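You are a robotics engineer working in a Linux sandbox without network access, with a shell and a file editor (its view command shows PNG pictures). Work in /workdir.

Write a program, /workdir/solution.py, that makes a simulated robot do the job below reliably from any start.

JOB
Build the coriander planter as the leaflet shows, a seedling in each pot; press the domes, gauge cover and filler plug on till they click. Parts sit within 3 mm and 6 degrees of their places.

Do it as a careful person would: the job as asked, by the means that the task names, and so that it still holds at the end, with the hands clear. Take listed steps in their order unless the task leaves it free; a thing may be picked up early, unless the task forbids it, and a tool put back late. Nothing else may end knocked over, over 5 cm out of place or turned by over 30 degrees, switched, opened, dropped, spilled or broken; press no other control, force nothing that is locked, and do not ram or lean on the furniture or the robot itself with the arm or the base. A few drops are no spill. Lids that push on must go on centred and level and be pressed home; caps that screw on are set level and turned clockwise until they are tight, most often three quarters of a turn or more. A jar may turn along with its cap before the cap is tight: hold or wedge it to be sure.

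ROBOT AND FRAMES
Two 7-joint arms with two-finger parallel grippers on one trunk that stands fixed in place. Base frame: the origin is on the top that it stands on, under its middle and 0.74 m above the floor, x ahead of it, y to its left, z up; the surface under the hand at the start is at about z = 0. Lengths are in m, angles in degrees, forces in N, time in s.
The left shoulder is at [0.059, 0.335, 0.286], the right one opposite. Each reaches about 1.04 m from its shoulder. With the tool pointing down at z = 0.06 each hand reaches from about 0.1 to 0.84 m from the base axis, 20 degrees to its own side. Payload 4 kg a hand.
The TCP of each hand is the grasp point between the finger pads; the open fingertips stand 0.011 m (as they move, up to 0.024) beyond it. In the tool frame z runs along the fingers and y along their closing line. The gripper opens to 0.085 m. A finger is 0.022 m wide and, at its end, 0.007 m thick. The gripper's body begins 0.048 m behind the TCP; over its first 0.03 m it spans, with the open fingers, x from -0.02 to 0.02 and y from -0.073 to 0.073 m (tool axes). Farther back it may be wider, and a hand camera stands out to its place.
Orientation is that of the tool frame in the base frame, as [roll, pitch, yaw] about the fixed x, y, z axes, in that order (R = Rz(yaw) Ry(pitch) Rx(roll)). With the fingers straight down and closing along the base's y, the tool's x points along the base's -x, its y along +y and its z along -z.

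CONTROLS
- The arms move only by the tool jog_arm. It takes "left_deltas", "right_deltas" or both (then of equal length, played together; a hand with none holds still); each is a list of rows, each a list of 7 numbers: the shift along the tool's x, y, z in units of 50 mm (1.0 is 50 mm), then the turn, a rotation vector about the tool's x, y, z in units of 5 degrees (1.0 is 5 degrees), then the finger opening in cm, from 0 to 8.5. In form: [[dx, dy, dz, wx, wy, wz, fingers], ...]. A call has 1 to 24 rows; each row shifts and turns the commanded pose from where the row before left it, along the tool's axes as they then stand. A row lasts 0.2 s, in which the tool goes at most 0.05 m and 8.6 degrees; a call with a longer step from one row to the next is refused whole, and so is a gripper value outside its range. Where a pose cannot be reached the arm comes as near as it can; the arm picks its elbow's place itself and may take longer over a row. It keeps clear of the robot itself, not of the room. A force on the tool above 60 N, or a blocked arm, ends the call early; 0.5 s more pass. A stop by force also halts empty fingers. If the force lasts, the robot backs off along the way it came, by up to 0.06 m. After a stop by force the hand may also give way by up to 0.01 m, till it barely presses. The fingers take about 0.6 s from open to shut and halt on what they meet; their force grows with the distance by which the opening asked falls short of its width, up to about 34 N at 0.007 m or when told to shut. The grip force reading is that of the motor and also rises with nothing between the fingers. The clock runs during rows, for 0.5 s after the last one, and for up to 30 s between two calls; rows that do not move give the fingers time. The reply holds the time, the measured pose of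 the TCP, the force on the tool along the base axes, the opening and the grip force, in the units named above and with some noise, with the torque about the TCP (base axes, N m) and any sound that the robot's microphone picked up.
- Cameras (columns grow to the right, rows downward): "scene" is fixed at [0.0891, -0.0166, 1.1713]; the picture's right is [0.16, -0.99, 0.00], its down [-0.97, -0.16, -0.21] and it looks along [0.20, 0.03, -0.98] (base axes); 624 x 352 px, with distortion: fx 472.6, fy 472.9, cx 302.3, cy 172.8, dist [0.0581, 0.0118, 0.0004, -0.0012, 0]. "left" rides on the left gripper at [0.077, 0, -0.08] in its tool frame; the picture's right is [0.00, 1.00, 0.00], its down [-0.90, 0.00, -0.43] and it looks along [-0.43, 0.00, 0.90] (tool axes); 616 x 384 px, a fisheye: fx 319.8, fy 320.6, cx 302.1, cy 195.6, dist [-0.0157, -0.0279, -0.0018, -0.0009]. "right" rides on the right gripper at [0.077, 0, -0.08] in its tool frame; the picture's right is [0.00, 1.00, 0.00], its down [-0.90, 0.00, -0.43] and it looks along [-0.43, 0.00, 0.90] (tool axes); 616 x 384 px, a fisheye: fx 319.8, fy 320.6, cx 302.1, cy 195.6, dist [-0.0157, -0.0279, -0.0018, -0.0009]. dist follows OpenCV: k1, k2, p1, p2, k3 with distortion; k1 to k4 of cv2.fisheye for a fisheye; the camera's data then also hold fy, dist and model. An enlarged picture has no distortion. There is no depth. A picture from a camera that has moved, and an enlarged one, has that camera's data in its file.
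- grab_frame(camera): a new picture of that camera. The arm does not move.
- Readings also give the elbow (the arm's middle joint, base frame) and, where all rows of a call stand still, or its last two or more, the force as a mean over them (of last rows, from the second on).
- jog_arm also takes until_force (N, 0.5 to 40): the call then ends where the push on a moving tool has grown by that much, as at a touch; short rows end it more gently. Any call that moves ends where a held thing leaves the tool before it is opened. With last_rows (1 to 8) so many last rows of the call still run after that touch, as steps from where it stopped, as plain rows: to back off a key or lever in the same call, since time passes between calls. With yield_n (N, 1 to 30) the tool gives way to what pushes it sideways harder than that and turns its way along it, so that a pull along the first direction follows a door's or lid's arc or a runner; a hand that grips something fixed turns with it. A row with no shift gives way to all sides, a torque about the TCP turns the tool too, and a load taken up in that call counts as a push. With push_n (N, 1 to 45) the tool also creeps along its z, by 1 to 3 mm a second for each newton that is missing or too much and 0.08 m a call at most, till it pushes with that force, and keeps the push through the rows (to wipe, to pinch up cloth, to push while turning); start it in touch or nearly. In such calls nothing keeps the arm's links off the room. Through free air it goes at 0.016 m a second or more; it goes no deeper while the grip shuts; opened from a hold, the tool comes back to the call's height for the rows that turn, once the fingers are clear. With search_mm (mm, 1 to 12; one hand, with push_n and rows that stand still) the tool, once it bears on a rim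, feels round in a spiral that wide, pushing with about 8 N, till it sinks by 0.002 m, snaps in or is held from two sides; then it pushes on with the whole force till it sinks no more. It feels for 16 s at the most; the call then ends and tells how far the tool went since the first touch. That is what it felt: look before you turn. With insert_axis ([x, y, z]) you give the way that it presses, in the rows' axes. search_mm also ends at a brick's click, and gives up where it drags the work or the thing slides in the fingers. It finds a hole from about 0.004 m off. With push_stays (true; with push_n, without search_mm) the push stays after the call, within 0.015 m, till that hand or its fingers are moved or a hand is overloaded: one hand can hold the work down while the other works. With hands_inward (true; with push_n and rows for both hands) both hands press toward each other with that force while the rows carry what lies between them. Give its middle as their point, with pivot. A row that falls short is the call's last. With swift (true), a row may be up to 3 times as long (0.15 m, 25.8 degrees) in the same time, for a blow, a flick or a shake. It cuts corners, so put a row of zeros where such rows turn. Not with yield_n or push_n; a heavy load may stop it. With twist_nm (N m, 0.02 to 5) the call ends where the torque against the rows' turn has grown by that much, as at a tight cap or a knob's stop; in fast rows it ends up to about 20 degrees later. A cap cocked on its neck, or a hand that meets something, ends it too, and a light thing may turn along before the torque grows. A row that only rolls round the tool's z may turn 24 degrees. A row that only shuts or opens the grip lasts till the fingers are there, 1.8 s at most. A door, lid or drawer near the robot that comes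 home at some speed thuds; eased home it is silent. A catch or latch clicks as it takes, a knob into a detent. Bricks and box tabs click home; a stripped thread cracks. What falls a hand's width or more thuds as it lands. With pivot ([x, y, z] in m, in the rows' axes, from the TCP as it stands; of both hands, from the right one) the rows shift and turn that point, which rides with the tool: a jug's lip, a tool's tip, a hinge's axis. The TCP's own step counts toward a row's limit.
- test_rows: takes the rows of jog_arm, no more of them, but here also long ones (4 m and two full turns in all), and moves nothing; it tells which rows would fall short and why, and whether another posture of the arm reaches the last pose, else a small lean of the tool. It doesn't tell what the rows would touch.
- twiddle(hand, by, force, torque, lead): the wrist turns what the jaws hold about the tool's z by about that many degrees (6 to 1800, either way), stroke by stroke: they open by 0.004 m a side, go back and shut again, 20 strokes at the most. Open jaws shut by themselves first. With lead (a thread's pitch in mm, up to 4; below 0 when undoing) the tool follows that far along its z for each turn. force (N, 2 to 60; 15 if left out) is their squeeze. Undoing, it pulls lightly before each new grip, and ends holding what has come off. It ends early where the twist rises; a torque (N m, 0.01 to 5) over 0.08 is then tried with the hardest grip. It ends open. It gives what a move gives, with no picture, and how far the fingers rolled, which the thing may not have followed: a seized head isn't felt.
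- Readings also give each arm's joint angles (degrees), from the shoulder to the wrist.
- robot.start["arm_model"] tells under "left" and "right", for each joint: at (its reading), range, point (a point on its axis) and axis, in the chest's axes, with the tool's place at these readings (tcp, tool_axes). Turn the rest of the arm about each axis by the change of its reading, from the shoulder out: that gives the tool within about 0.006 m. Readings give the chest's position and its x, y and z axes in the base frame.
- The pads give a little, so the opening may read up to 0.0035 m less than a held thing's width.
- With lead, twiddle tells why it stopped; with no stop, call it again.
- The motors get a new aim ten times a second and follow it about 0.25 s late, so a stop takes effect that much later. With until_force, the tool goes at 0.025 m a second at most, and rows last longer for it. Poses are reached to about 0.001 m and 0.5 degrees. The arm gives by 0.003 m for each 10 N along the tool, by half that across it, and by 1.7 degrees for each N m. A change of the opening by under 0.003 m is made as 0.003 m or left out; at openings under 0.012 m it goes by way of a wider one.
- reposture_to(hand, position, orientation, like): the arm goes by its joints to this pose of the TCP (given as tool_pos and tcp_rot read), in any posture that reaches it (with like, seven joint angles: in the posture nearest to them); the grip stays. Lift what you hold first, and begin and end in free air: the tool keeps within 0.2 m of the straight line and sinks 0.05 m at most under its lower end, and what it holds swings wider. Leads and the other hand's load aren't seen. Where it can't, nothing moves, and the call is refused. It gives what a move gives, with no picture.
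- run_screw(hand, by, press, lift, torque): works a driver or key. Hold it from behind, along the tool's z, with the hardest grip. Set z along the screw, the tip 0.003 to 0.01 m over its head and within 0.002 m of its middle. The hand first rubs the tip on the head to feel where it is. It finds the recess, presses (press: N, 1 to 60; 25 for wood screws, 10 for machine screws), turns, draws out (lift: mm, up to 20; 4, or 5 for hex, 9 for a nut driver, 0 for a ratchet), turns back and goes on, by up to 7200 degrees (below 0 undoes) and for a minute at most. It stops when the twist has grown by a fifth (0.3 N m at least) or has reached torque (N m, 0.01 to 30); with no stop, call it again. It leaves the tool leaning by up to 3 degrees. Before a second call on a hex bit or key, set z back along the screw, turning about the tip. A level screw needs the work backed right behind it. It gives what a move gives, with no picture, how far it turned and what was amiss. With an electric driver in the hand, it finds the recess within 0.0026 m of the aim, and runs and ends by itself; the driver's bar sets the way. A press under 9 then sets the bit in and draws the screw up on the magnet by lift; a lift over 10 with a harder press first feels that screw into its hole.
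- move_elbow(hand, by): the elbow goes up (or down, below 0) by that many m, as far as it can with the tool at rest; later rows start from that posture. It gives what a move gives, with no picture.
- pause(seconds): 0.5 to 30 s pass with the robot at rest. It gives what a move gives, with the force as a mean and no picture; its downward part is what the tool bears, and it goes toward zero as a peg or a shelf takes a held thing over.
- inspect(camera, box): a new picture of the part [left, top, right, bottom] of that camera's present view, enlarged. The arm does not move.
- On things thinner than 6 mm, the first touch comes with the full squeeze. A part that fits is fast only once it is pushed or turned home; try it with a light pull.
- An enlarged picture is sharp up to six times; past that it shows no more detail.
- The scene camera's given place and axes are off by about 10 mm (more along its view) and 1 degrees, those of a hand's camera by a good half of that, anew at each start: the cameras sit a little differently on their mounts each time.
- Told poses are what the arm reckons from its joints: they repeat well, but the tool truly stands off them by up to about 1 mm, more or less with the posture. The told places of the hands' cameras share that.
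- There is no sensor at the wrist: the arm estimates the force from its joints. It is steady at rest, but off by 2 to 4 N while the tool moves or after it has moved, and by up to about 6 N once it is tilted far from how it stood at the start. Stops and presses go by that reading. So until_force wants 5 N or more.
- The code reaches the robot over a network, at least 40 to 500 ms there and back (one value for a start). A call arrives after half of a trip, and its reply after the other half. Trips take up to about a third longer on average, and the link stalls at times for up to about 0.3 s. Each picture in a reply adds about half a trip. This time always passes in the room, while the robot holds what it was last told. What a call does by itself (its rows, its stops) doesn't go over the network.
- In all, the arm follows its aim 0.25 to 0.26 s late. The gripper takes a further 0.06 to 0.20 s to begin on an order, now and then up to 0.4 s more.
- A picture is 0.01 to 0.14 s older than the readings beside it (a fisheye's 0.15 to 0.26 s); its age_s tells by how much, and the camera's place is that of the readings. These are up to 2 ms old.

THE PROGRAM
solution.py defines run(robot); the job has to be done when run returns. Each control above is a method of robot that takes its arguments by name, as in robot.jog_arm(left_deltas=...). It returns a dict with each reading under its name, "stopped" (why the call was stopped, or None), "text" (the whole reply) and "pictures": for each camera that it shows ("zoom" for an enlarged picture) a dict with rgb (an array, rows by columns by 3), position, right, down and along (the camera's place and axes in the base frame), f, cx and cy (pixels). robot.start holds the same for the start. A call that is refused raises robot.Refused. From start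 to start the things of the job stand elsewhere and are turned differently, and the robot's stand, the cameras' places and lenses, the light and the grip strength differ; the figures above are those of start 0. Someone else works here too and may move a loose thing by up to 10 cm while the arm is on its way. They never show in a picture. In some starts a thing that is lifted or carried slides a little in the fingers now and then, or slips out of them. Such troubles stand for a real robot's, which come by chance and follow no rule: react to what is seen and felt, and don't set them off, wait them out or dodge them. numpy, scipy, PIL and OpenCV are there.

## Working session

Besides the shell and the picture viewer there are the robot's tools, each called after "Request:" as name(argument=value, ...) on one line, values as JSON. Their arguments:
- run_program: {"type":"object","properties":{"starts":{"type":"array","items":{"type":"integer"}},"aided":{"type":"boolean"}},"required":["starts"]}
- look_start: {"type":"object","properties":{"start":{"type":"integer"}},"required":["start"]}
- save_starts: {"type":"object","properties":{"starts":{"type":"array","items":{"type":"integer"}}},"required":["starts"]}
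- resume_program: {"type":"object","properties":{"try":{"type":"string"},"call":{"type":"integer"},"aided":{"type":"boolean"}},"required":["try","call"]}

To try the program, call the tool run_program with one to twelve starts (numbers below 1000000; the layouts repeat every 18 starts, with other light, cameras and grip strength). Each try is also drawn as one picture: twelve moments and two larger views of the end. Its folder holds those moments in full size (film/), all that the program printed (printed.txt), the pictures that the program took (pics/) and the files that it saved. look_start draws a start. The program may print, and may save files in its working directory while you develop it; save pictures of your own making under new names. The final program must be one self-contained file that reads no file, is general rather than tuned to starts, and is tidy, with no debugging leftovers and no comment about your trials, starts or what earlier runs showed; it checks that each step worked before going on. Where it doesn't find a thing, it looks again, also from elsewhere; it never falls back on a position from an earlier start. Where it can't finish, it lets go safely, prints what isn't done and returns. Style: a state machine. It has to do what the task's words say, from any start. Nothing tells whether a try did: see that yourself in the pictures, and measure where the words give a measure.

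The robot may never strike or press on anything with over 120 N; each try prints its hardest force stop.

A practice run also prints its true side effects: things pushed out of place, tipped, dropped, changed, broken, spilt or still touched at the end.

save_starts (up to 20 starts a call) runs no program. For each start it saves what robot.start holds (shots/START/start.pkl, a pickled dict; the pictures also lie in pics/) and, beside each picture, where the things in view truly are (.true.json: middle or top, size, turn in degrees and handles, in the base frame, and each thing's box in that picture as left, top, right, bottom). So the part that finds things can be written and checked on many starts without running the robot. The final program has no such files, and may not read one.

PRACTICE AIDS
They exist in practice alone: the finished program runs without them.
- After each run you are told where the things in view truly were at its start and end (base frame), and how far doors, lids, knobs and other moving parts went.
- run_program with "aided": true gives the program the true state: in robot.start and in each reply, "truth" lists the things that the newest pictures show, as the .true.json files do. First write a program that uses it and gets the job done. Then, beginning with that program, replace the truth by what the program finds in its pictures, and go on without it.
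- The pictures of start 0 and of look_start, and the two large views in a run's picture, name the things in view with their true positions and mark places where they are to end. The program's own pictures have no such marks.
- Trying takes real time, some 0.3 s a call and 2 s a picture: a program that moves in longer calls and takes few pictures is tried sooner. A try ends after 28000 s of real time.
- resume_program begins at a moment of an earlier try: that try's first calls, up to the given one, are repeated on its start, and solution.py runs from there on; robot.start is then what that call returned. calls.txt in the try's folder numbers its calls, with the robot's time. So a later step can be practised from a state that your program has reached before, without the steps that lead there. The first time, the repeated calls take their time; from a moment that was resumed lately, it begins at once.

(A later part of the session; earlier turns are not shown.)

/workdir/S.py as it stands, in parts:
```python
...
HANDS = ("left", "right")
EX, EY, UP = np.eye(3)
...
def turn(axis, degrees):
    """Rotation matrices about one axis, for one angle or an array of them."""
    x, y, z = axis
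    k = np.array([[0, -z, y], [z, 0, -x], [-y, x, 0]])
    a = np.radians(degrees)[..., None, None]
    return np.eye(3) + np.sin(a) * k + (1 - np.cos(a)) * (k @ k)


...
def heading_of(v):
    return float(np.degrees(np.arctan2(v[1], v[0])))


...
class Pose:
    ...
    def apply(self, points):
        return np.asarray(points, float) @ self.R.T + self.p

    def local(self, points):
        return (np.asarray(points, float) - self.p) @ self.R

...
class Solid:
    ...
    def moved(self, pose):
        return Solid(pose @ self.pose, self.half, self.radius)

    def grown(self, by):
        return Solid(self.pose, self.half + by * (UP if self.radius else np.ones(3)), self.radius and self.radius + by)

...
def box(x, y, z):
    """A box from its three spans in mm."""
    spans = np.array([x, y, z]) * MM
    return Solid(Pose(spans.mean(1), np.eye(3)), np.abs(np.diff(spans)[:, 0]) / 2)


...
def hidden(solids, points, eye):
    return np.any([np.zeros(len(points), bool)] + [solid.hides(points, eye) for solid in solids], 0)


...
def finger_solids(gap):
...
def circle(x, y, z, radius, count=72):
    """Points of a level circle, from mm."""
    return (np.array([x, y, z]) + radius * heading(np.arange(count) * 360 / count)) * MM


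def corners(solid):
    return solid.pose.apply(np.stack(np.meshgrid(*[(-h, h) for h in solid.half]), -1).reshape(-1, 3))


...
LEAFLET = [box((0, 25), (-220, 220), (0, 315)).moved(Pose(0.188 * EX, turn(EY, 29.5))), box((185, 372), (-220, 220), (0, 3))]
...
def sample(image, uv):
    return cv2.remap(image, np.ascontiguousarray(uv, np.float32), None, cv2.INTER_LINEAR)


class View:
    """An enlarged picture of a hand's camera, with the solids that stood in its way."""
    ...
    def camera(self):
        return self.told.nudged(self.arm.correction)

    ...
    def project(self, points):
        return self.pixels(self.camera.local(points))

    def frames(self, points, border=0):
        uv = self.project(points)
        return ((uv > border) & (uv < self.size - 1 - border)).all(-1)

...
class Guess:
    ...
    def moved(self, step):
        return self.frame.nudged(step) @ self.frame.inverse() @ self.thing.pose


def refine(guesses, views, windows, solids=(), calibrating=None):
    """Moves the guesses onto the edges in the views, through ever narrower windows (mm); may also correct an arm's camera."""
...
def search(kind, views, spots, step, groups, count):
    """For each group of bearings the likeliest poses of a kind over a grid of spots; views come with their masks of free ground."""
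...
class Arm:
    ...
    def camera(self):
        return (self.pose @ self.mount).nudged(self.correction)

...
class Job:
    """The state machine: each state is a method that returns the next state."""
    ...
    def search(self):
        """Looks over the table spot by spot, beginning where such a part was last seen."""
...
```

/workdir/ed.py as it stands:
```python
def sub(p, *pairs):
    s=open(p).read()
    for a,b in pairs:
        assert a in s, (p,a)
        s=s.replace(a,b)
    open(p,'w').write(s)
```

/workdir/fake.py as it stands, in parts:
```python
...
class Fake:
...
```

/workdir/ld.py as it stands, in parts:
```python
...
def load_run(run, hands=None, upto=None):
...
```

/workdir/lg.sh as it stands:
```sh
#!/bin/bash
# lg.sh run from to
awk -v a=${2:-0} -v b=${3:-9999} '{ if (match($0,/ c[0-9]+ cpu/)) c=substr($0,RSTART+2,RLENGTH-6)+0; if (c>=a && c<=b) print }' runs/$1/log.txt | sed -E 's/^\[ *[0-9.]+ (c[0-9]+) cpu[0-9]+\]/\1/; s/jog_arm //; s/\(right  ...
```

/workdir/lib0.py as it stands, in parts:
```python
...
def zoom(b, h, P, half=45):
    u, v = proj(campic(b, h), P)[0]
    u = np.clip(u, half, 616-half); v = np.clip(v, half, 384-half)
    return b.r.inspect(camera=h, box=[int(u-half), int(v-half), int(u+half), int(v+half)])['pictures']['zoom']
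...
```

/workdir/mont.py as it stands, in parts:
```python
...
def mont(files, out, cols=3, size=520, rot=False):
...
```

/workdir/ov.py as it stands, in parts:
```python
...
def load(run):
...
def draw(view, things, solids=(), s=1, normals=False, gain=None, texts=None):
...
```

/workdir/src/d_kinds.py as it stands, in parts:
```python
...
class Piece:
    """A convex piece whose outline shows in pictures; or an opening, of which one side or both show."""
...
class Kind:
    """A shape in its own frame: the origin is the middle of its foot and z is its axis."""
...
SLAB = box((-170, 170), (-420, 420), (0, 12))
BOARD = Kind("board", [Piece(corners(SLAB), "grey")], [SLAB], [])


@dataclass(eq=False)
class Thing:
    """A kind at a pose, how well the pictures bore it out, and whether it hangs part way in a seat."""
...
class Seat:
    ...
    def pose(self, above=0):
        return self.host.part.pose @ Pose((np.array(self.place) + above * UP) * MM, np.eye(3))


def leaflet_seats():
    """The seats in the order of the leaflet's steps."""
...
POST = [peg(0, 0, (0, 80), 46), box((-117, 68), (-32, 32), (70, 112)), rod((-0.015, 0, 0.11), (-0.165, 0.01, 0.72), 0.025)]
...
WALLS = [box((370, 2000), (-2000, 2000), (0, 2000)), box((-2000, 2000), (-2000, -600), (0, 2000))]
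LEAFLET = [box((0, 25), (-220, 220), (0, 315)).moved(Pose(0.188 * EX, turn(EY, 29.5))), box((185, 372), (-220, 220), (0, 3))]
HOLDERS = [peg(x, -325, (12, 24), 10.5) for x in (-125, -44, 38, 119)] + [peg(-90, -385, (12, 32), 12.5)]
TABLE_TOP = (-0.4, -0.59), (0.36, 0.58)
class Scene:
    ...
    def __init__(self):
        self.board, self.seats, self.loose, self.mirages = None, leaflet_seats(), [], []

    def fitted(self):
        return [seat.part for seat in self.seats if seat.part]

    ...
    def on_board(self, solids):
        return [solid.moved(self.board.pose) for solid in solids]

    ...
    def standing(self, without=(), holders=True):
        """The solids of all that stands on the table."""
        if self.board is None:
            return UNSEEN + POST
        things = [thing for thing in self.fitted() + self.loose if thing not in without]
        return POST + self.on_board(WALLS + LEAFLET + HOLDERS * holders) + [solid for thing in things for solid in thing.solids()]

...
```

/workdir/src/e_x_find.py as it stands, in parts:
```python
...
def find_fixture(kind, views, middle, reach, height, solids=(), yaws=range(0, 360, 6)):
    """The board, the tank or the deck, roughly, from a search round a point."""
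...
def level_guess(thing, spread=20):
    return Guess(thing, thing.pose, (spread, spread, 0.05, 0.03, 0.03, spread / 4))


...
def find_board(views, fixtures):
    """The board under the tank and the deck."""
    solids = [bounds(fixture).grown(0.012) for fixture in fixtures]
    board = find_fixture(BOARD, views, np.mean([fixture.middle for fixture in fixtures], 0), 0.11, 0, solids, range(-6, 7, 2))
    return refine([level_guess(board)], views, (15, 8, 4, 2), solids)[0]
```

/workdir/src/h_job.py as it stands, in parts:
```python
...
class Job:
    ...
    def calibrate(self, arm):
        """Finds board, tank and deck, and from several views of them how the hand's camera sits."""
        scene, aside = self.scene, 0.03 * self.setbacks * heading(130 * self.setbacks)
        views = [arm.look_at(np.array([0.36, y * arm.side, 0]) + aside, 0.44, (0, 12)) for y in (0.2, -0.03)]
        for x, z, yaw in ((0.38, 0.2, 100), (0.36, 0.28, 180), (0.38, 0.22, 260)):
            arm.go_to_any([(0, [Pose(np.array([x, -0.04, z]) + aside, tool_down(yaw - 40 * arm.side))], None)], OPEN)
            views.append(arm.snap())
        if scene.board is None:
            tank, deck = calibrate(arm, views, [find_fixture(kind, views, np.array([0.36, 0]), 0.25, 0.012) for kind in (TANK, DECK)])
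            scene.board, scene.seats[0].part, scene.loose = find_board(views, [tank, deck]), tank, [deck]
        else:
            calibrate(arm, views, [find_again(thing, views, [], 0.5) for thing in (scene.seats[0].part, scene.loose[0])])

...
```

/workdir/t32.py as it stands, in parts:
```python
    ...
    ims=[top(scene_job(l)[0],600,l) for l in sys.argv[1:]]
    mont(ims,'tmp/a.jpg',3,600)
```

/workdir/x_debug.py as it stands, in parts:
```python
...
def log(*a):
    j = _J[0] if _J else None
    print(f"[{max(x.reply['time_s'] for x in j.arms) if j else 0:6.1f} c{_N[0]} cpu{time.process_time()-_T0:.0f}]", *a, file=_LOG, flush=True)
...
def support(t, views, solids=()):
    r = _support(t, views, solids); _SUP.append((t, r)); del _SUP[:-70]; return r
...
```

```bash
cd /workdir && W=220 ./lg.sh 020_start65 84 125 | sed 's/head pan.*//' | grep -v -E "^c[0-9]+ \{\} .*gap 0.08" ; echo;  W=220 ./lg.sh 020_start65 420 450 | sed 's/head pan.*//'| grep -v -E "^c[0-9]+ \{\} .*gap 0.08"; echo; W=250 ./lg.sh 020_start60 632 646
```

```text
c87 GRASP left wick@[181, -392, 18] ax[0.0, 0.0, 1.0] b0.87
c89 reposture_to {'hand': 'left'} [197.0, -367.3, 105.7] F [0.2, 0.3, 0.4] gap 0.0853 
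c91 aim wick@[182, -392, 18] ax[-0.0, 0.0, 1.0] b0.87 shift [-0.1, -0.1, -0.1] all 0.84 close 0.93/0.9
c92 {} [183.1, -389.7, 100.4] F [-0.1, 0.0, 0.9] gap 0.0277 
c94 {'until_force': 9} [183.2, -392.0, 45.7] F [0.5, 0.1, 0.8] gap 0.0277 
c95 {} [183.2, -391.9, 45.3] F [0.0, -0.6, 1.2] gap 0.0119 
c95 shut 11.9 32.2
c96 {} [182.5, -389.5, 85.1] F [-0.3, -0.8, 0.6] gap 0.0119 left hand out of reach, approached as far as the arm can: row 5 (row 5: joint 4 at its end (1 is at the shoulder); short by 0.011 m and 0.0 degrees) | 
c97 {} [183.0, -389.2, 90.5] F [-0.5, 0.7, 0.5] gap 0.0119 left hand out of reach, approached as far as the arm can: row 2 (row 2: joint 4 at its end (1 is at the shoulder); short by 0.006 m and 1.0 degrees) | 
c97 SETBACK grasp the left arm stopped on its way (it fell short)
c97 SETBACK grasp the left arm stopped on its way (it fell short)
c97 RECOVER left 
c98 {} [182.2, -386.8, 119.2] F [-0.3, -0.7, 1.4] gap 0.0119 left hand out of reach, approached as far as the arm can: row 3 (row 3: joint 4 at its end (1 is at the shoulder); short by 0.016 m and 0.0 degrees) | 
c98 RESET left 
c98 SETBACK reset the left arm finds no clear way
c98 RECOVER left 
c99 {} [182.1, -384.5, 141.6] F [-1.7, 0.0, 0.1] gap 0.0119 left hand out of reach, approached as far as the arm can: row 2 (row 2: joint 4 at its end (1 is at the shoulder); short by 0.008 m and 0.0 degrees) | 
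c99 RESET left 
c99 SETBACK reset the left arm finds no clear way
c99 RECOVER left 
c100 {} [182.1, -383.0, 156.5] F [0.1, -0.9, 0.7] gap 0.0119 left hand out of reach, approached as far as the arm can: row 2 (row 2: joint 4 at its end (1 is at the shoulder); short by 0.015 m and 0.0 degrees) | 
c100 RESET left 
c101 {} [182.2, -383.0, 156.1] F [0.0, -0.8, 0.7] gap 0.0115 
c102 reposture_to {'hand': 'left'} [581.2, -94.2, 226.3] F [0.9, -0.9, -0.7] gap 0.0115 
c103 reposture_to {'hand': 'left'} [590.1, 321.9, 250.1] F [-0.1, -0.5, 0.6] gap 0.0115 
c104 {} [589.9, 321.9, 95.1] F [-0.8, -0.1, 1.0] gap 0.0115 
c105 in hand foot [-1.0, -0.1, 45.5] ax [ 0.018 0.001 -1. ] b0.74 28 28 29 33 23
c106 {'until_force': 7} [590.8, 321.6, 54.0] F [-0.7, 0.9, 0.7] gap 0.0115 
c107 {'until_force': 5} [589.2, 322.3, 45.2] F [-0.4, 0.3, 1.3] gap 0.0115 
c107 let go [589.2, 322.3, -0.3] rel seat [-312.9, 300.5, -18.5] 
c108 {} [589.2, 322.3, 45.1] F [-0.2, 0.3, 0.8] gap 0.0227 
c109 {} [590.9, 321.2, 115.1] F [-1.1, -0.1, 1.4] gap 0.0227 
c109 CHOOSE left 
c109 APPROACH left wick@[590, 322, 18] ax[-0.0, -0.0, 1.0] b1.00
c113 GRASP left wick@[588, 322, 18] ax[-0.0, -0.0, 1.0] b0.88
c115 aim wick@[588, 322, 17] ax[-0.0, 0.0, 1.0] b0.88 shift [-0.0, -0.1, -0.2] all 0.91 close 0.91/1.2
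c116 {} [588.8, 321.9, 99.3] F [-1.1, 0.9, 0.3] gap 0.0284 
c118 {'until_force': 9} [587.6, 322.6, 44.3] F [-0.3, -0.1, 0.1] gap 0.0284 
c119 {} [587.6, 322.6, 44.2] F [-0.3, -0.1, 0.1] gap 0.0119 
c119 shut 11.9 33.3
c120 {} [587.7, 322.5, 94.2] F [0.3, 0.4, 1.1] gap 0.0119 
c120 held wick@[588, 322, 17] ax[-0.0, 0.0, 1.0] b0.88 gap 11.9 w 12.0 open 28.0 cost 0.0 tilt 0 slant 0 foot [0.0, 0.0, 45.5] ax [ 0. -0. -1.]
c120 CARRY left 
c121 {} [287.4, 10.4, 104.0] F [0.2, 0.7, -0.5] gap 0.0119 
c122 seat [289.6, 8.8, 18.2] yaw -90.03 b0.67
c123 in hand foot [-1.1, 0.2, 45.1] ax [ 0.006 -0. -1. ] b0.74 48 45 28 63 17
c124 {'until_force': 8} [290.0, 9.2, 85.7] F [-0.8, -0.1, 0.6] gap 0.0119 
c124 INSERT left 
c125 seat [289.1, 8.2, 18.1] yaw -90.05 b0.67
c125 in hand foot [-0.9, 0.3, 45.3] ax [ 0.008 -0. -1. ] b0.74 28 63 17 20 26

c422 CHOOSE left 
c422 APPROACH left pot@[505, 5, 37] ax[0.92, -0.0, 0.38] b0.42
c426 CHOOSE left 
c430 SETBACK choose no pot can be taken
c430 RECOVER left 
c432 CHOOSE left 
c432 SEARCH left 
c434 CHOOSE left 
c434 SEARCH left 
c436 CHOOSE left 
c436 SEARCH left 
c438 CHOOSE left 
c438 SEARCH left 
c440 CHOOSE left 
c440 SEARCH left 
c442 CHOOSE left 
c442 SEARCH left 
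c444 CHOOSE left 
c444 SEARCH left 
c446 CHOOSE left 
c448 APPROACH right pot@[146, 196, 23] ax[-0.91, 0.34, 0.24] b0.65

c632 aim dome@[532, -385, 38] ax[-0.88, 0.48, 0.0] b0.85 shift [-0.0, -0.1, -0.0] all 0.87 close 0.86/1.2
c633 {} [488.6, -348.4, 82.1] F [1.4, -3.6, -2.3] gap 0.0691 hardest press of base, trunk or arm so far: 72 N | stops so far: 1
c635 {'until_force': 9} [518.2, -376.4, 45.1] F [1.3, -3.3, -0.2] gap 0.0691 hardest press of base, trunk or arm so far: 72 N | stops so far: 1
c636 {} [517.9, -376.1, 45.2] F [1.2, -3.1, 0.0] gap 0.0508 hardest press of base, trunk or arm so far: 72 N | stops so far: 1
c636 shut 50.8 26.9
c637 {} [517.8, -376.1, 94.9] F [2.4, -3.5, -0.8] gap 0.0508 hardest press of base, trunk or arm so far: 72 N | stops so far: 1
c637 held dome@[532, -385, 38] ax[-0.88, 0.48, 0.0] b0.85 gap 50.8 w 53.0 open 69.0 cost 4.7 tilt 47 slant 45 foot [33.9, -0.0, 43.5] ax [-0.707 -0. -0.707]
c637 RESET right 
c638 {} [517.9, -375.8, 250.7] F [2.1, -1.6, -1.7] gap 0.0508 hardest press of base, trunk or arm so far: 72 N | stops so far: 1
c639 reposture_to {'hand': 'right'} [596.6, -199.5, 403.9] F [3.8, -3.3, -2.7] gap 0.05 hardest press of base, trunk or arm so far: 72 N | stops so far: 1
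c639 SETBACK reset the right arm took another posture than planned
c639 RECOVER right 
c640 {} [596.6, -199.5, 405.2] F [3.6, -4.5, -3.2] gap 0.05 hardest press of base, trunk or arm so far: 72 N | stops so far: 1
c640 RESET right 
c641 {} [596.6, -199.5, 405.1] F [3.7, -4.3, -3.1] gap 0.05 hardest press of base, trunk or arm so far: 72 N | stops so far: 1
c641 REFUSED reposture_to it found no way there; nothing moved {'position': [0.449, -0.084, 0.25], 'orientation': [180.0, 45.0, -100.0], 'like': [4.88, 17.427, 0.072, 116.653, -60.826, 51.554, -62.464]} [[-17.3, -3.0, 7.5, 56.1, 0.4, 66.8, -119.9], [
c641 REFUSED reposture_to it found no way there; nothing moved {'position': [0.55, -0.121, 0.303], 'orientation': [-135.012, 15.742, -67.731], 'like': [26.59, 8.814, 15.736, 118.177, -68.013, 22.427, -28.432]} [[-17.3, -3.0, 7.5, 56.1, 0.4, 66.8, -11
c642 reposture_to {'hand': 'right'} [581.5, -155.0, 354.5] F [4.2, -1.0, -0.7] gap 0.05 hardest press of base, trunk or arm so far: 72 N | stops so far: 1
c643 reposture_to {'hand': 'right'} [549.7, -120.7, 303.2] F [3.6, -3.3, -3.2] gap 0.05 hardest press of base, trunk or arm so far: 72 N | stops so far: 1
c644 reposture_to {'hand': 'right'} [448.9, -84.0, 249.8] F [5.5, -2.5, -1.9] gap 0.05 hardest press of base, trunk or arm so far: 72 N | stops so far: 1
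c645 {} [448.3, -83.7, 117.4] F [5.0, -1.8, -3.5] gap 0.05 hardest press of base, trunk or arm so far: 72 N | stops so far: 1
c646 in hand foot [34.8, 0.2, 45.0] ax [-0.76 0. -0.65] b0.57 48 44 33 14 5
```

```bash
cd /workdir && cat ov.py mont.py; cat > t33.py <<'E'
from ld import *
import sys
ims=[]
for run in sys.argv[1:]:
    job,arms,views=load_run(run,upto=18)
    d=pickle.load(open(sorted(glob.glob(f'runs/{run}/scene*.pkl'))[0],'rb')); board=Pose(*d['board'])
    for h in HANDS: arms[h].correction=d['cor'][h]
    L=LEAFLET[0].moved(board); 
    for sgn in (1,-1):
        tgt=board.apply((0.2,0.22*sgn,0.03))
        v=min(views,key=lambda v: np.linalg.norm(v.project(tgt)-v.size*(0.5,0.35)))
        im=v.rgb[:,:,::-1].copy()
        for s in [x.moved(board) for x in LEAFLET]:
            C=corners(s)
            for i in range(8):
                for k in (1,2,4):
                    if i&k==0:
                        P=np.linspace(C[i],C[i|k],60)
                        for u,w in v.project(P[v.camera.local(P)[:,2]>0.03]):
                            if abs(u)<3000 and abs(w)<3000: cv2.circle(im,(int(u),int(w)),2,(0,0,255),-1)
        cv2.putText(im,run+str(board.p.round(3)),(5,25),0,0.7,(255,0,0),2); ims.append(im)
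mont(ims,'tmp/a.jpg',4,470)
E
OMP_NUM_THREADS=1 python3 t33.py 020_start55 020_start57 020_start58 020_start60 020_start61 020_start63 020_start64 020_start65
```

```text
"""Offline helpers on saved surveys."""
import pickle, time, glob, json, cv2, numpy as np
from S import *
import fake
from mont import mont
def load(run):
    d = pickle.load(open(f'/workdir/runs/{run}/survey.pkl','rb'))
    scene = Scene(); robot = fake.Fake(d['start'])
    arms = {h: Arm(robot,h,scene) for h in HANDS}; arms['left'].other, arms['right'].other = arms['right'], arms['left']
    views = []
    for v in d['views']:
        for h in HANDS: arms[h].q = v['q'][h]; arms[h].pose = arms[h].chain.pose(v['q'][h])
        a = arms[v['hand']]; a.pose = Pose(*v['pose'])
        views.append(View(v['picture'], a, [s.moved(a.pose).grown(0.002) for s in finger_solids(v['gap'])] + [s.grown(0.008) for s in a.links()[:3] + a.other.body()]))
        views[-1].rgb = v['picture']['rgb']
    return scene, arms, views, robot
COL = {'wick':(0,0,255),'float':(255,0,255),'filler plug':(0,255,255),'gauge cover':(255,255,0),'pot':(0,255,0),'seedling':(255,128,0),'dome':(0,128,255)}
def draw(view, things, solids=(), s=1, normals=False, gain=None, texts=None):
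    im = view.rgb[:,:,::-1].astype(np.float32); im = np.clip(im*(gain or max(1,120/im.mean())),0,255).astype(np.uint8)
    im = cv2.resize(im,None,fx=s,fy=s,interpolation=cv2.INTER_CUBIC)
    for k,t in enumerate(things):
        eye = view.camera.p
        P,T,_ = outline(t.kind, t.pose.local(eye), 60 if t.kind.round and s==1 and view.f<600 else 200); P = t.pose.apply(P); keep = ~hidden(view.blockers+list(solids),P,eye)
        uv = (view.project(P[keep])+0.5)*s-0.5
        c = COL.get(t.kind.name,(0,0,255))
        if not len(uv): continue
        N = view.normals(P[keep], T[keep]@t.pose.R.T)
        for (u,v),n in zip(uv,N):
            if abs(u)<5000 and abs(v)<5000:
                cv2.circle(im,(int(u*8),int(v*8)),7,c,-1,cv2.LINE_AA,3)
                if normals: cv2.line(im,(int(u),int(v)),(int(u+6*n[0]),int(v+6*n[1])),c,1)
        if texts and np.abs(uv.mean(0)).max()<5000: cv2.putText(im,texts[k],tuple(int(x) for x in uv.mean(0)),0,0.45,(255,255,255),1)
    return im
import sys, cv2, numpy as np
def mont(files, out, cols=3, size=520, rot=False):
    ims=[]
    for f in files:
        im=cv2.imread(f) if isinstance(f,str) else f
        if rot: im=im[::-1,::-1].copy()
        s=size/im.shape[1]
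        im=cv2.resize(im,(size,int(im.shape[0]*s)),interpolation=cv2.INTER_AREA if s<1 else cv2.INTER_CUBIC)
        if isinstance(f,str): cv2.putText(im,f.split('/')[-1][:-4],(5,18),0,0.55,(0,0,255),2)
        ims.append(im)
    H=max(i.shape[0] for i in ims)
    ims=[np.pad(i,((0,H-i.shape[0]),(0,0),(0,0))) for i in ims]
    while len(ims)%cols: ims.append(np.zeros_like(ims[0]))
    cv2.imwrite(out,np.vstack([np.hstack(ims[i:i+cols]) for i in range(0,len(ims),cols)]))
if __name__=='__main__':
    mont(sys.argv[4:], sys.argv[1], int(sys.argv[2]), abs(int(sys.argv[3])), int(sys.argv[3])<0)
```

View /workdir/tmp/a.jpg

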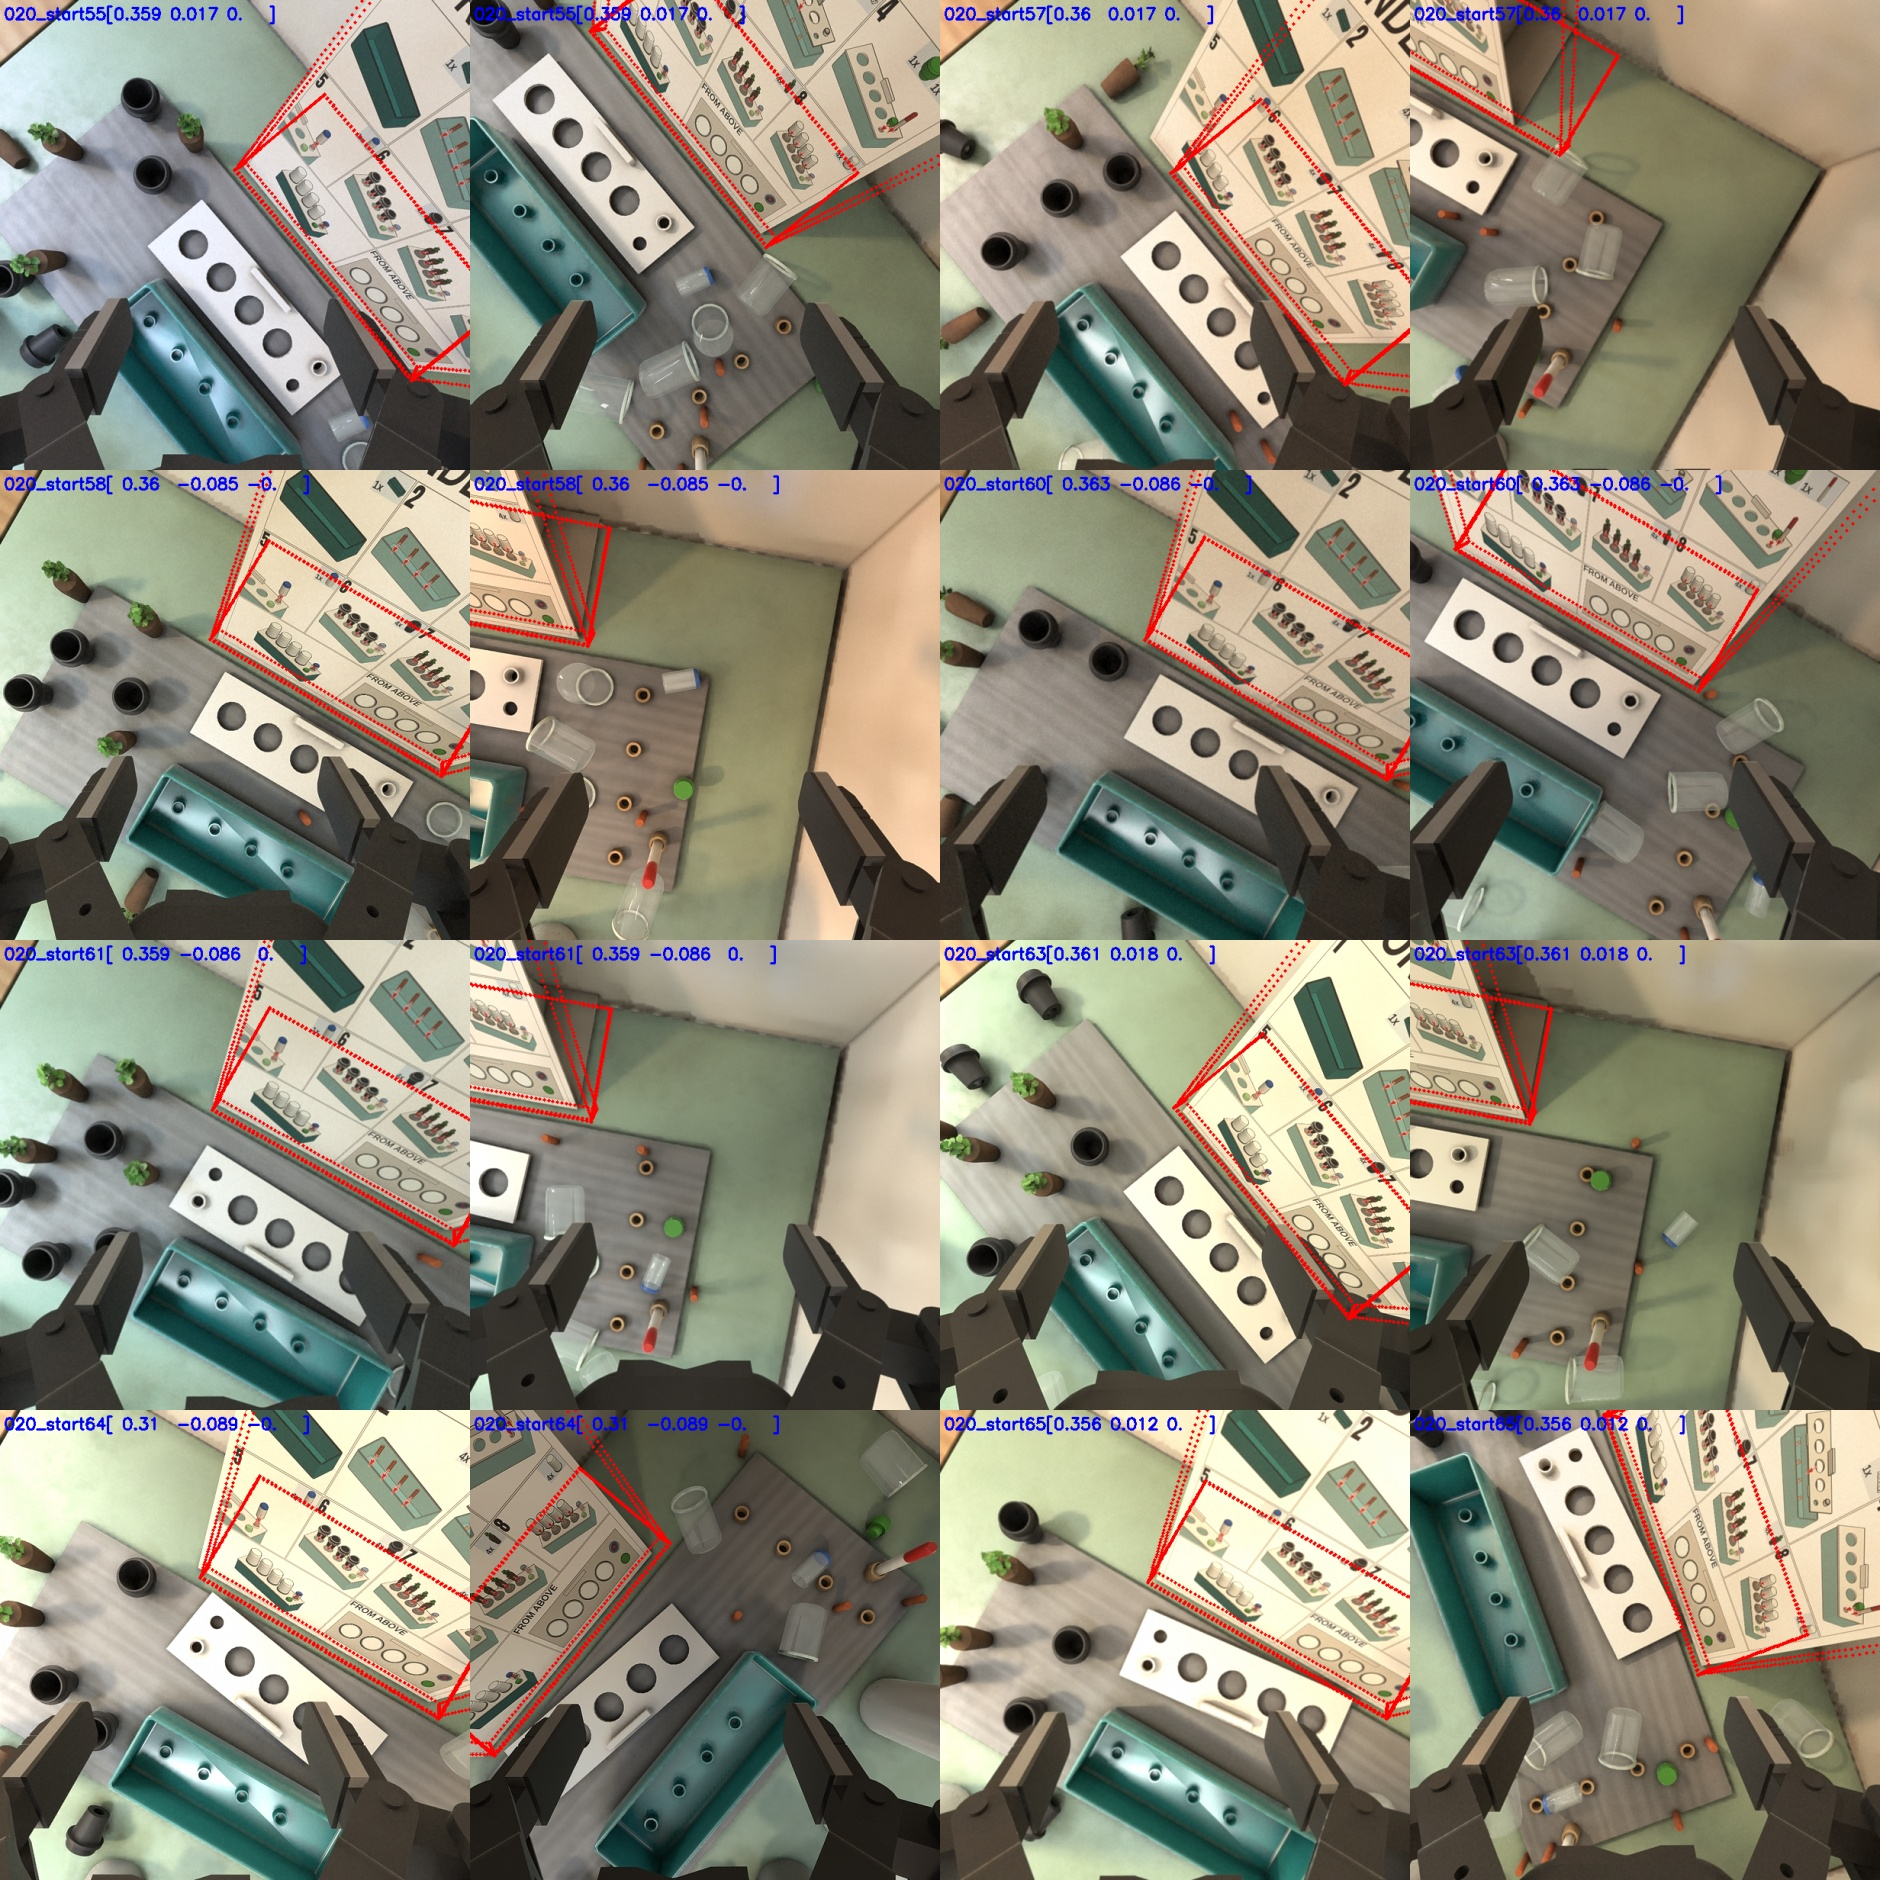

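```bash
cd /workdir && rm -rf src_old4 && cp -r src src_old4 && cat ed.py && cat > e1.py <<'E'
from ed import sub
sub('src/d_kinds.py',
('''BOARD = Kind("board", [Piece(corners(SLAB), "grey")], [SLAB], [])
''','''BOARD = Kind("board", [Piece(corners(SLAB), "grey")], [SLAB], [])
LEAN = Pose(np.zeros(3), turn(EY, 30))
LEAFLET = Kind("leaflet", [Piece(corners(box((0, 1), (-212, 212), (0, 300)).moved(LEAN)), "white")],
               [box((-5, 20), (-218, 218), (0, 312)).moved(LEAN), box((-5, 185), (-218, 218), (0, 3))], [])
'''),
('''LEAFLET = [box((0, 25), (-220, 220), (0, 315)).moved(Pose(0.188 * EX, turn(EY, 29.5))), box((185, 372), (-220, 220), (0, 3))]
''',''),
('''        self.board, self.seats, self.loose, self.mirages = None, leaflet_seats(), [], []
''','''        self.board = self.leaflet = None
        self.seats, self.loose, self.mirages = leaflet_seats(), [], []
'''),
('''        things = [thing for thing in self.fitted() + self.loose if thing not in without]
        return POST + self.on_board(WALLS + LEAFLET + HOLDERS * holders)''','''        things = [thing for thing in [self.leaflet] + self.fitted() + self.loose if thing not in without]
        return POST + self.on_board(WALLS + HOLDERS * holders)'''))
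sub('src/e_x_find.py',
('''    return refine([level_guess(board)], views, (15, 8, 4, 2), solids)[0]
''','''    return refine([level_guess(board)], views, (15, 8, 4, 2), solids)[0]


def find_leaflet(views, board):
    """The leaflet, which leans on its stand beyond the board."""
    leaflet = find_fixture(LEAFLET, views, board.pose.apply(0.2 * EX), 0.15, 0, yaws=range(-12, 13, 3))
    return refine([level_guess(leaflet)], views, (15, 8, 4, 2))[0]
'''))
sub('src/h_job.py',
('''            scene.board, scene.seats[0].part, scene.loose = find_board(views, [tank, deck]), tank, [deck]
''','''            board = find_board(views, [tank, deck])
            scene.board, scene.leaflet, scene.seats[0].part, scene.loose = board, find_leaflet(views, board), tank, [deck]
'''),('"""Finds board, tank and deck, and','"""Finds board, leaflet, tank and deck, and'))
E
python3 e1.py && python3 build.py x_debug.py && cat > t33.py <<'E'
from ld import *
import sys
ims=[]
for run in sys.argv[1:]:
    job,arms,views=load_run(run,upto=18)
    d=pickle.load(open(sorted(glob.glob(f'runs/{run}/scene*.pkl'))[0],'rb')); board=Pose(*d['board'])
    for h in HANDS: arms[h].correction=d['cor'][h]
    t=time.time(); L=find_leaflet(views[:5],Thing(BOARD,board))
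    print(run,(board.local(L.pose.p)*1000).round(1),round(heading_of(L.pose.R[:,0]),1),np.round(support(L,views[:5]),2),np.round(support(L,views),2),round(time.time()-t,1))
    for sgn in (1,-1):
        tgt=board.apply((0.2,0.22*sgn,0.03))
        v=min(views,key=lambda v: np.linalg.norm(v.project(tgt)-v.size*(0.5,0.35)))
        im=draw(v,[L])
        cv2.putText(im,run+str(board.p.round(3)),(5,25),0,0.7,(255,0,0),2); ims.append(im)
mont(ims[:6],'tmp/a.jpg',3,620)
E
OMP_NUM_THREADS=1 python3 t33.py 020_start55 020_start57 020_start58 020_start60 020_start61 020_start63 020_start64 020_start65 019_start36 019_start39 019_start43
```

```text
def sub(p, *pairs):
    s=open(p).read()
    for a,b in pairs:
        assert a in s, (p,a)
        s=s.replace(a,b)
    open(p,'w').write(s)
020_start55 [197.1  11.6   0. ] -0.9 [0.82 1.41] [0.56 5.34] 0.5
020_start57 [192.5  76.8   0. ] -1.2 [0.78 1.4 ] [0.61 5.16] 0.4
020_start58 [194.2  -1.1   0. ] -0.0 [0.91 1.41] [0.62 5.11] 0.4
020_start60 [189.2   2.5   0. ] 0.7 [0.77 1.54] [0.65 5.1 ] 0.4
020_start61 [198.9  13.7   0. ] 0.8 [0.8  1.42] [0.69 5.  ] 0.5
020_start63 [192.5  -2.    0. ] 0.1 [0.84 1.26] [0.63 5.07] 0.4
020_start64 [198.5  18.9  -0. ] 0.2 [0.74 1.81] [0.65 5.86] 0.4
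020_start65 [197.1   1.7   0. ] -0.0 [0.95 1.46] [0.66 5.41] 0.4
019_start36 [196.5  16.5  -0. ] 1.4 [0.77 1.41] [0.58 5.35] 0.5
019_start39 [191.2  75.8  -0. ] -1.1 [0.68 1.33] [0.42 4.86] 0.5
019_start43 [198.9  13.3   0. ] 0.7 [0.73 1.55] [0.61 5.41] 0.5
```

View /workdir/tmp/a.jpg

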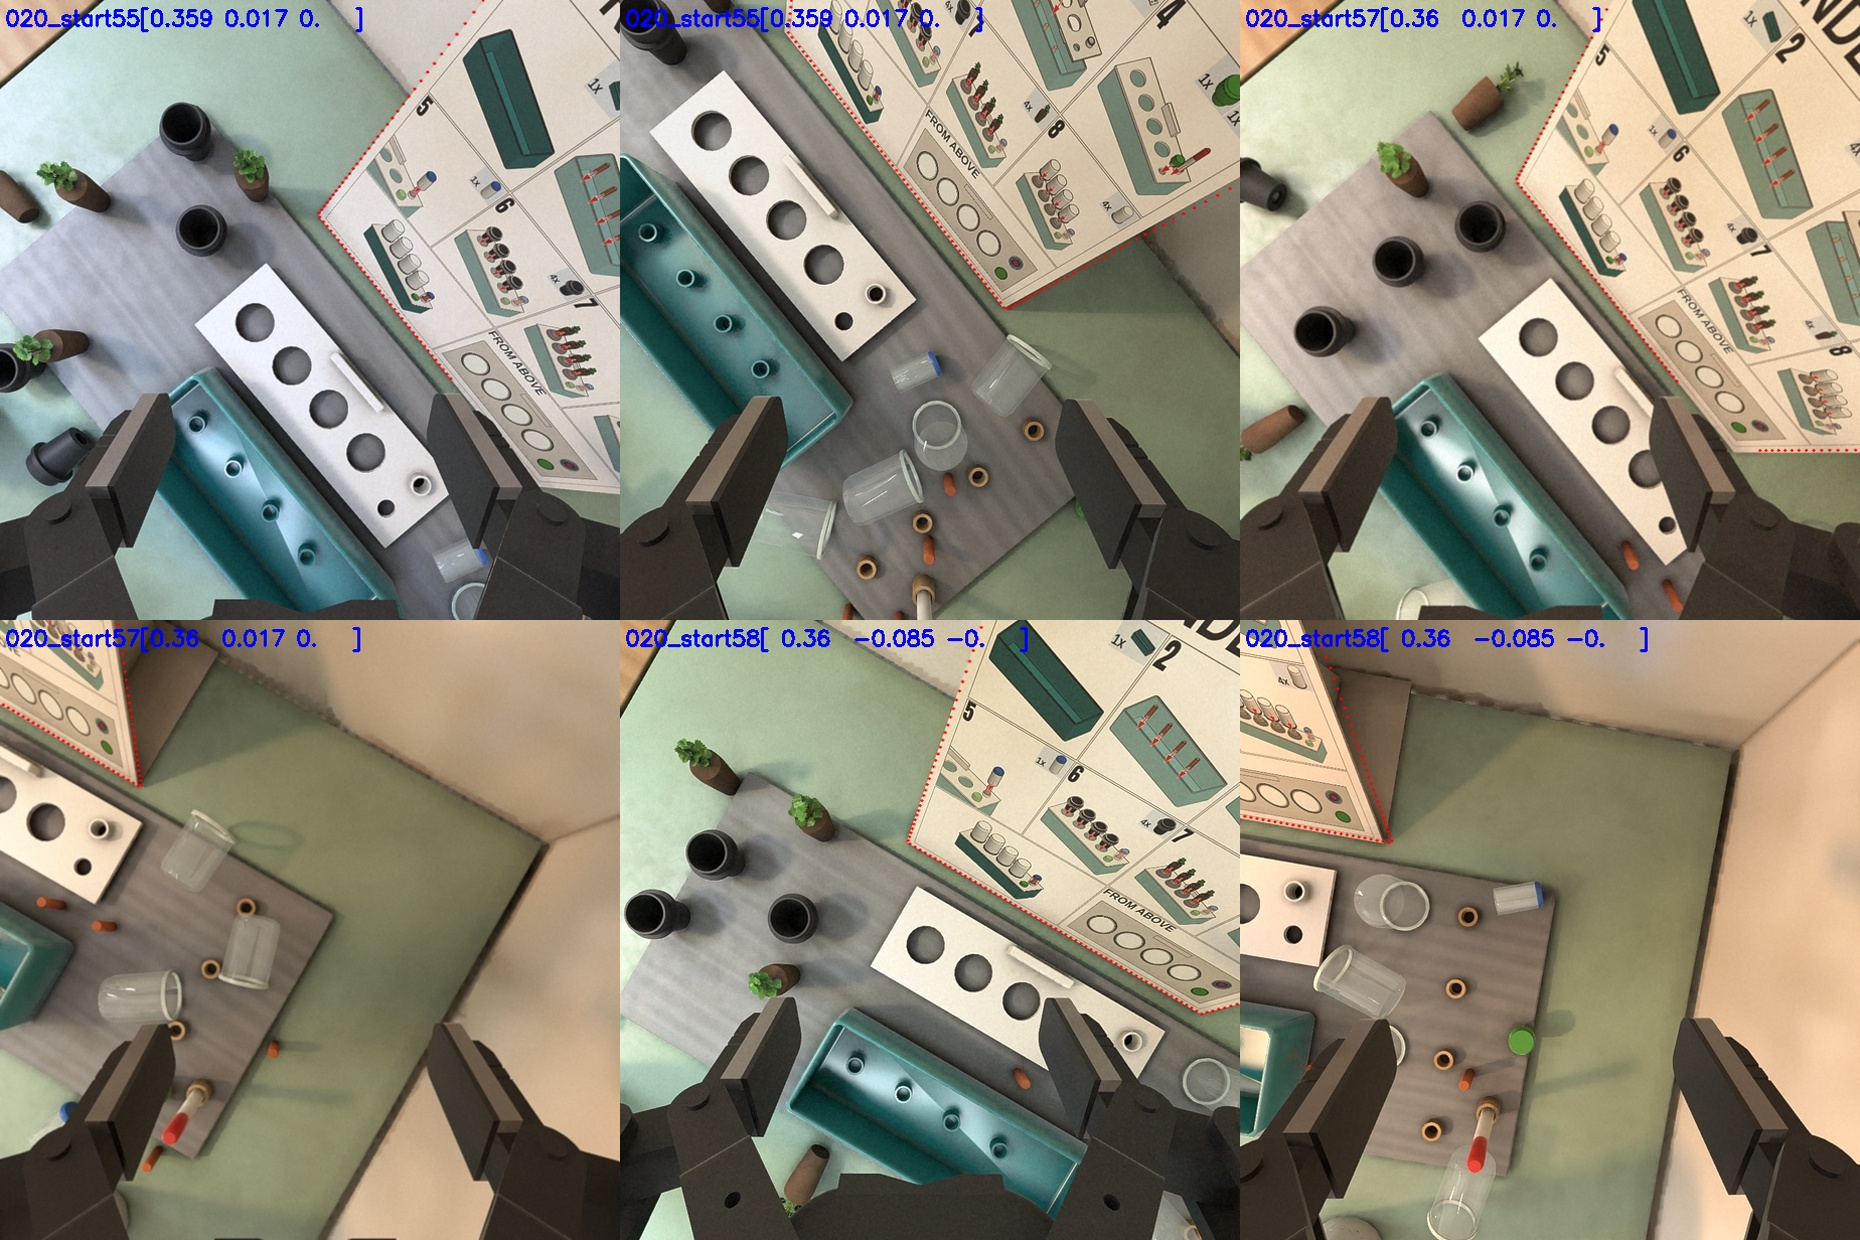

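```bash
cd /workdir && grep -h "check " runs/020_*/log.txt runs/019_*/log.txt | sed -E 's/.*check ([a-z ]+) \[.* b([0-9.]+)\/.*/\1:\2/' | sort | awk -F: '{a[$1]=a[$1]" "$2} END {for(k in a) print k":"a[k]}' | cut -c1-330; grep -h "check " runs/020_*/log.txt | awk '{print}' | python3 -c "
import sys,re,numpy as np,collections
d=collections.defaultdict(list)
for l in sys.stdin:
    m=re.search(r'check ([a-z ]+) \[(.*)\] tilt ([0-9.]+)',l); d[m[1]].append([*map(float,m[2].split(',')),float(m[3])])
for k,v in d.items(): v=np.array(v); print(k,len(v),'mean',v.mean(0).round(1),'max',np.abs(v).max(0))
"; grep -h "let go" runs/020_*/log.txt | grep -c .
```

```text
wick: 0.39 0.40 0.43 0.46 0.46 0.46 0.47 0.47 0.48 0.48 0.49 0.50 0.51 0.51 0.51 0.51 0.52 0.52 0.52 0.52 0.52 0.53 0.53 0.54 0.54 0.54 0.54 0.54 0.54 0.55 0.55 0.56 0.56 0.56 0.56 0.56 0.56 0.56 0.56 0.57 0.57 0.58 0.59 0.59 0.60 0.60 0.60 0.60 0.61 0.61 0.61 0.62 0.63 0.64 0.64 0.69
seedling: 0.23 0.27 0.28 0.29 0.30 0.32 0.33 0.34 0.34 0.34 0.34 0.35 0.37 0.38 0.39 0.39 0.39 0.39 0.39 0.40 0.40 0.40 0.41 0.41 0.41 0.43 0.44 0.44 0.45 0.45 0.45 0.45 0.45 0.45 0.46 0.46 0.46 0.46 0.46 0.46 0.47 0.47 0.48 0.49 0.49 0.51 0.53 0.54 0.54 0.55 0.56 0.59
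pot: 0.62 0.67 0.70 0.71 0.71 0.72 0.72 0.73 0.73 0.74 0.74 0.74 0.75 0.75 0.76 0.76 0.76 0.76 0.76 0.76 0.76 0.76 0.76 0.76 0.76 0.77 0.77 0.77 0.77 0.77 0.77 0.78 0.78 0.78 0.78 0.78 0.78 0.78 0.78 0.78 0.79 0.79 0.79 0.79 0.80 0.80 0.81 0.83
deck: 0.10 0.19 0.51 0.54 0.68 0.71 0.72 0.73 0.73 0.73 0.73 0.75 0.77 0.79 0.81 0.81
gauge cover: 0.47 0.52 0.52 0.52 0.53 0.54 0.56 0.58 0.62 0.62 0.67 0.67 0.67 0.68 0.69 0.73 0.82
dome: 0.11 0.15 0.22 0.31 0.35 0.38 0.38 0.41 0.42 0.43 0.44 0.44 0.45 0.46 0.46 0.46 0.47 0.47 0.47 0.47 0.48 0.48 0.49 0.49 0.50 0.51 0.51 0.51 0.51 0.51 0.52 0.53 0.54 0.56 0.56 0.57 0.57 0.57 0.61 0.61 0.61 0.62 0.62 0.62 0.64 0.64 0.68 0.69 0.70 0.70 0.74
float: 0.46 0.50 0.53 0.53 0.56 0.56 0.56 0.56 0.56 0.56 0.57 0.61 0.62 0.66
filler plug: 0.82 0.83 0.83 0.83 0.85 0.85 0.86 0.89 0.89 0.89 0.90 0.90 0.93 0.93 0.93 0.94 0.96
wick 32 mean [-0.1  0.  -0.6  0.4] max [1.  1.3 1.1 0.8]
deck 8 mean [-0.   0.2 -0.1  0.3] max [1.2 0.8 0.7 0.8]
float 8 mean [-0.   0.  -0.4  0.5] max [0.3 0.4 0.6 0.8]
filler plug 8 mean [ 0.3  0.2 -0.5  0.2] max [1.8 0.8 0.9 0.2]
gauge cover 8 mean [-0.1 -0.8  0.3  0.5] max [1.4 1.7 1.  0.9]
pot 32 mean [ 0.1 -0.   0.   0.3] max [1.1 1.  1.4 0.6]
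seedling 33 mean [-0.5 -0.3 -0.3  0.9] max [1.5 1.2 0.7 1.8]
dome 27 mean [-0.2  0.1  0.7  0.6] max [3.2 2.1 1.6 1.4]
240
```

```bash
cd /workdir && cat > t34.py <<'E'
from ld import *
import sys
res={0:[],1:[]}
for run in sys.argv[1:]:
    meta=pickle.load(open(f'runs/{run}/views.pkl','rb')); files=sorted(glob.glob(f'runs/{run}/pics/*zoom.json'))
    robot=fake.Fake(int(run.split('start')[1])%18); job=Job(robot); arms={a.hand:a for a in job.arms}
    for m,f in zip(meta,files):
        if m['state']!='VERIFY' or not m['seat'] or not 12<=m['seat']<=16: continue
        d=json.load(open(f)); d['rgb']=cv2.imread(f[:-4]+'png')[:,:,::-1]; a=arms[m['hand']]; a.correction=m['cor']
        P=Pose(*m['pose']); v=View(d,a,[s.moved(P).grown(0.002) for s in finger_solids(m['gap'])])
        F=m['scene']['fitted']
        for i in range(4):
            if F[9+i] is None: continue
            pot=Pose(*F[9+i]); full=F[13+i] is not None
            if np.linalg.norm((pot.p-P.p)[:2])>0.08: continue
            pts=pot.apply(np.vstack([circle(0,0,58,r,12) for r in (4,8,12)])); ring=pot.apply(circle(0,0,51,21.5,36))
            ok=v.frames(pts,3)&~hidden(v.blockers,pts,v.camera.p)
            if ok.mean()<0.6: continue
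            c=np.log(sample(v.image,v.project(pts[ok])[None])[0]); 
            w=np.log(np.median(v.image.reshape(-1,3),0))
            r=np.median(np.log(sample(v.image,v.project(ring)[None])[0]),0)
            sat=np.ptp(c-r,axis=1); res[int(full)].append((np.median(sat),np.median(np.ptp(c,axis=1)),np.median(c.max(1)-r.max())))
for k,v in res.items():
    v=np.array(v); print(k,len(v)); print(np.percentile(v,[0,2,10,50,90,98,100],axis=0).T.round(2))
E
OMP_NUM_THREADS=1 python3 t34.py 020_start55 020_start57 020_start58 020_start60 020_start61 020_start63 020_start64 020_start65 019_start36 019_start42 019_start43
```

```text
0 47
[[ 0.02  0.02  0.03  0.06  0.16  0.2   0.25]
 [ 0.02  0.04  0.07  0.16  0.25  0.3   0.33]
 [-1.55 -1.55 -1.4  -0.99 -0.79 -0.65 -0.59]]
1 78
[[ 0.16  0.24  0.34  0.49  0.58  0.62  0.66]
 [ 0.38  0.43  0.48  0.61  0.68  0.73  0.76]
 [-0.08 -0.02  0.15  0.38  0.65  0.86  0.91]]
```

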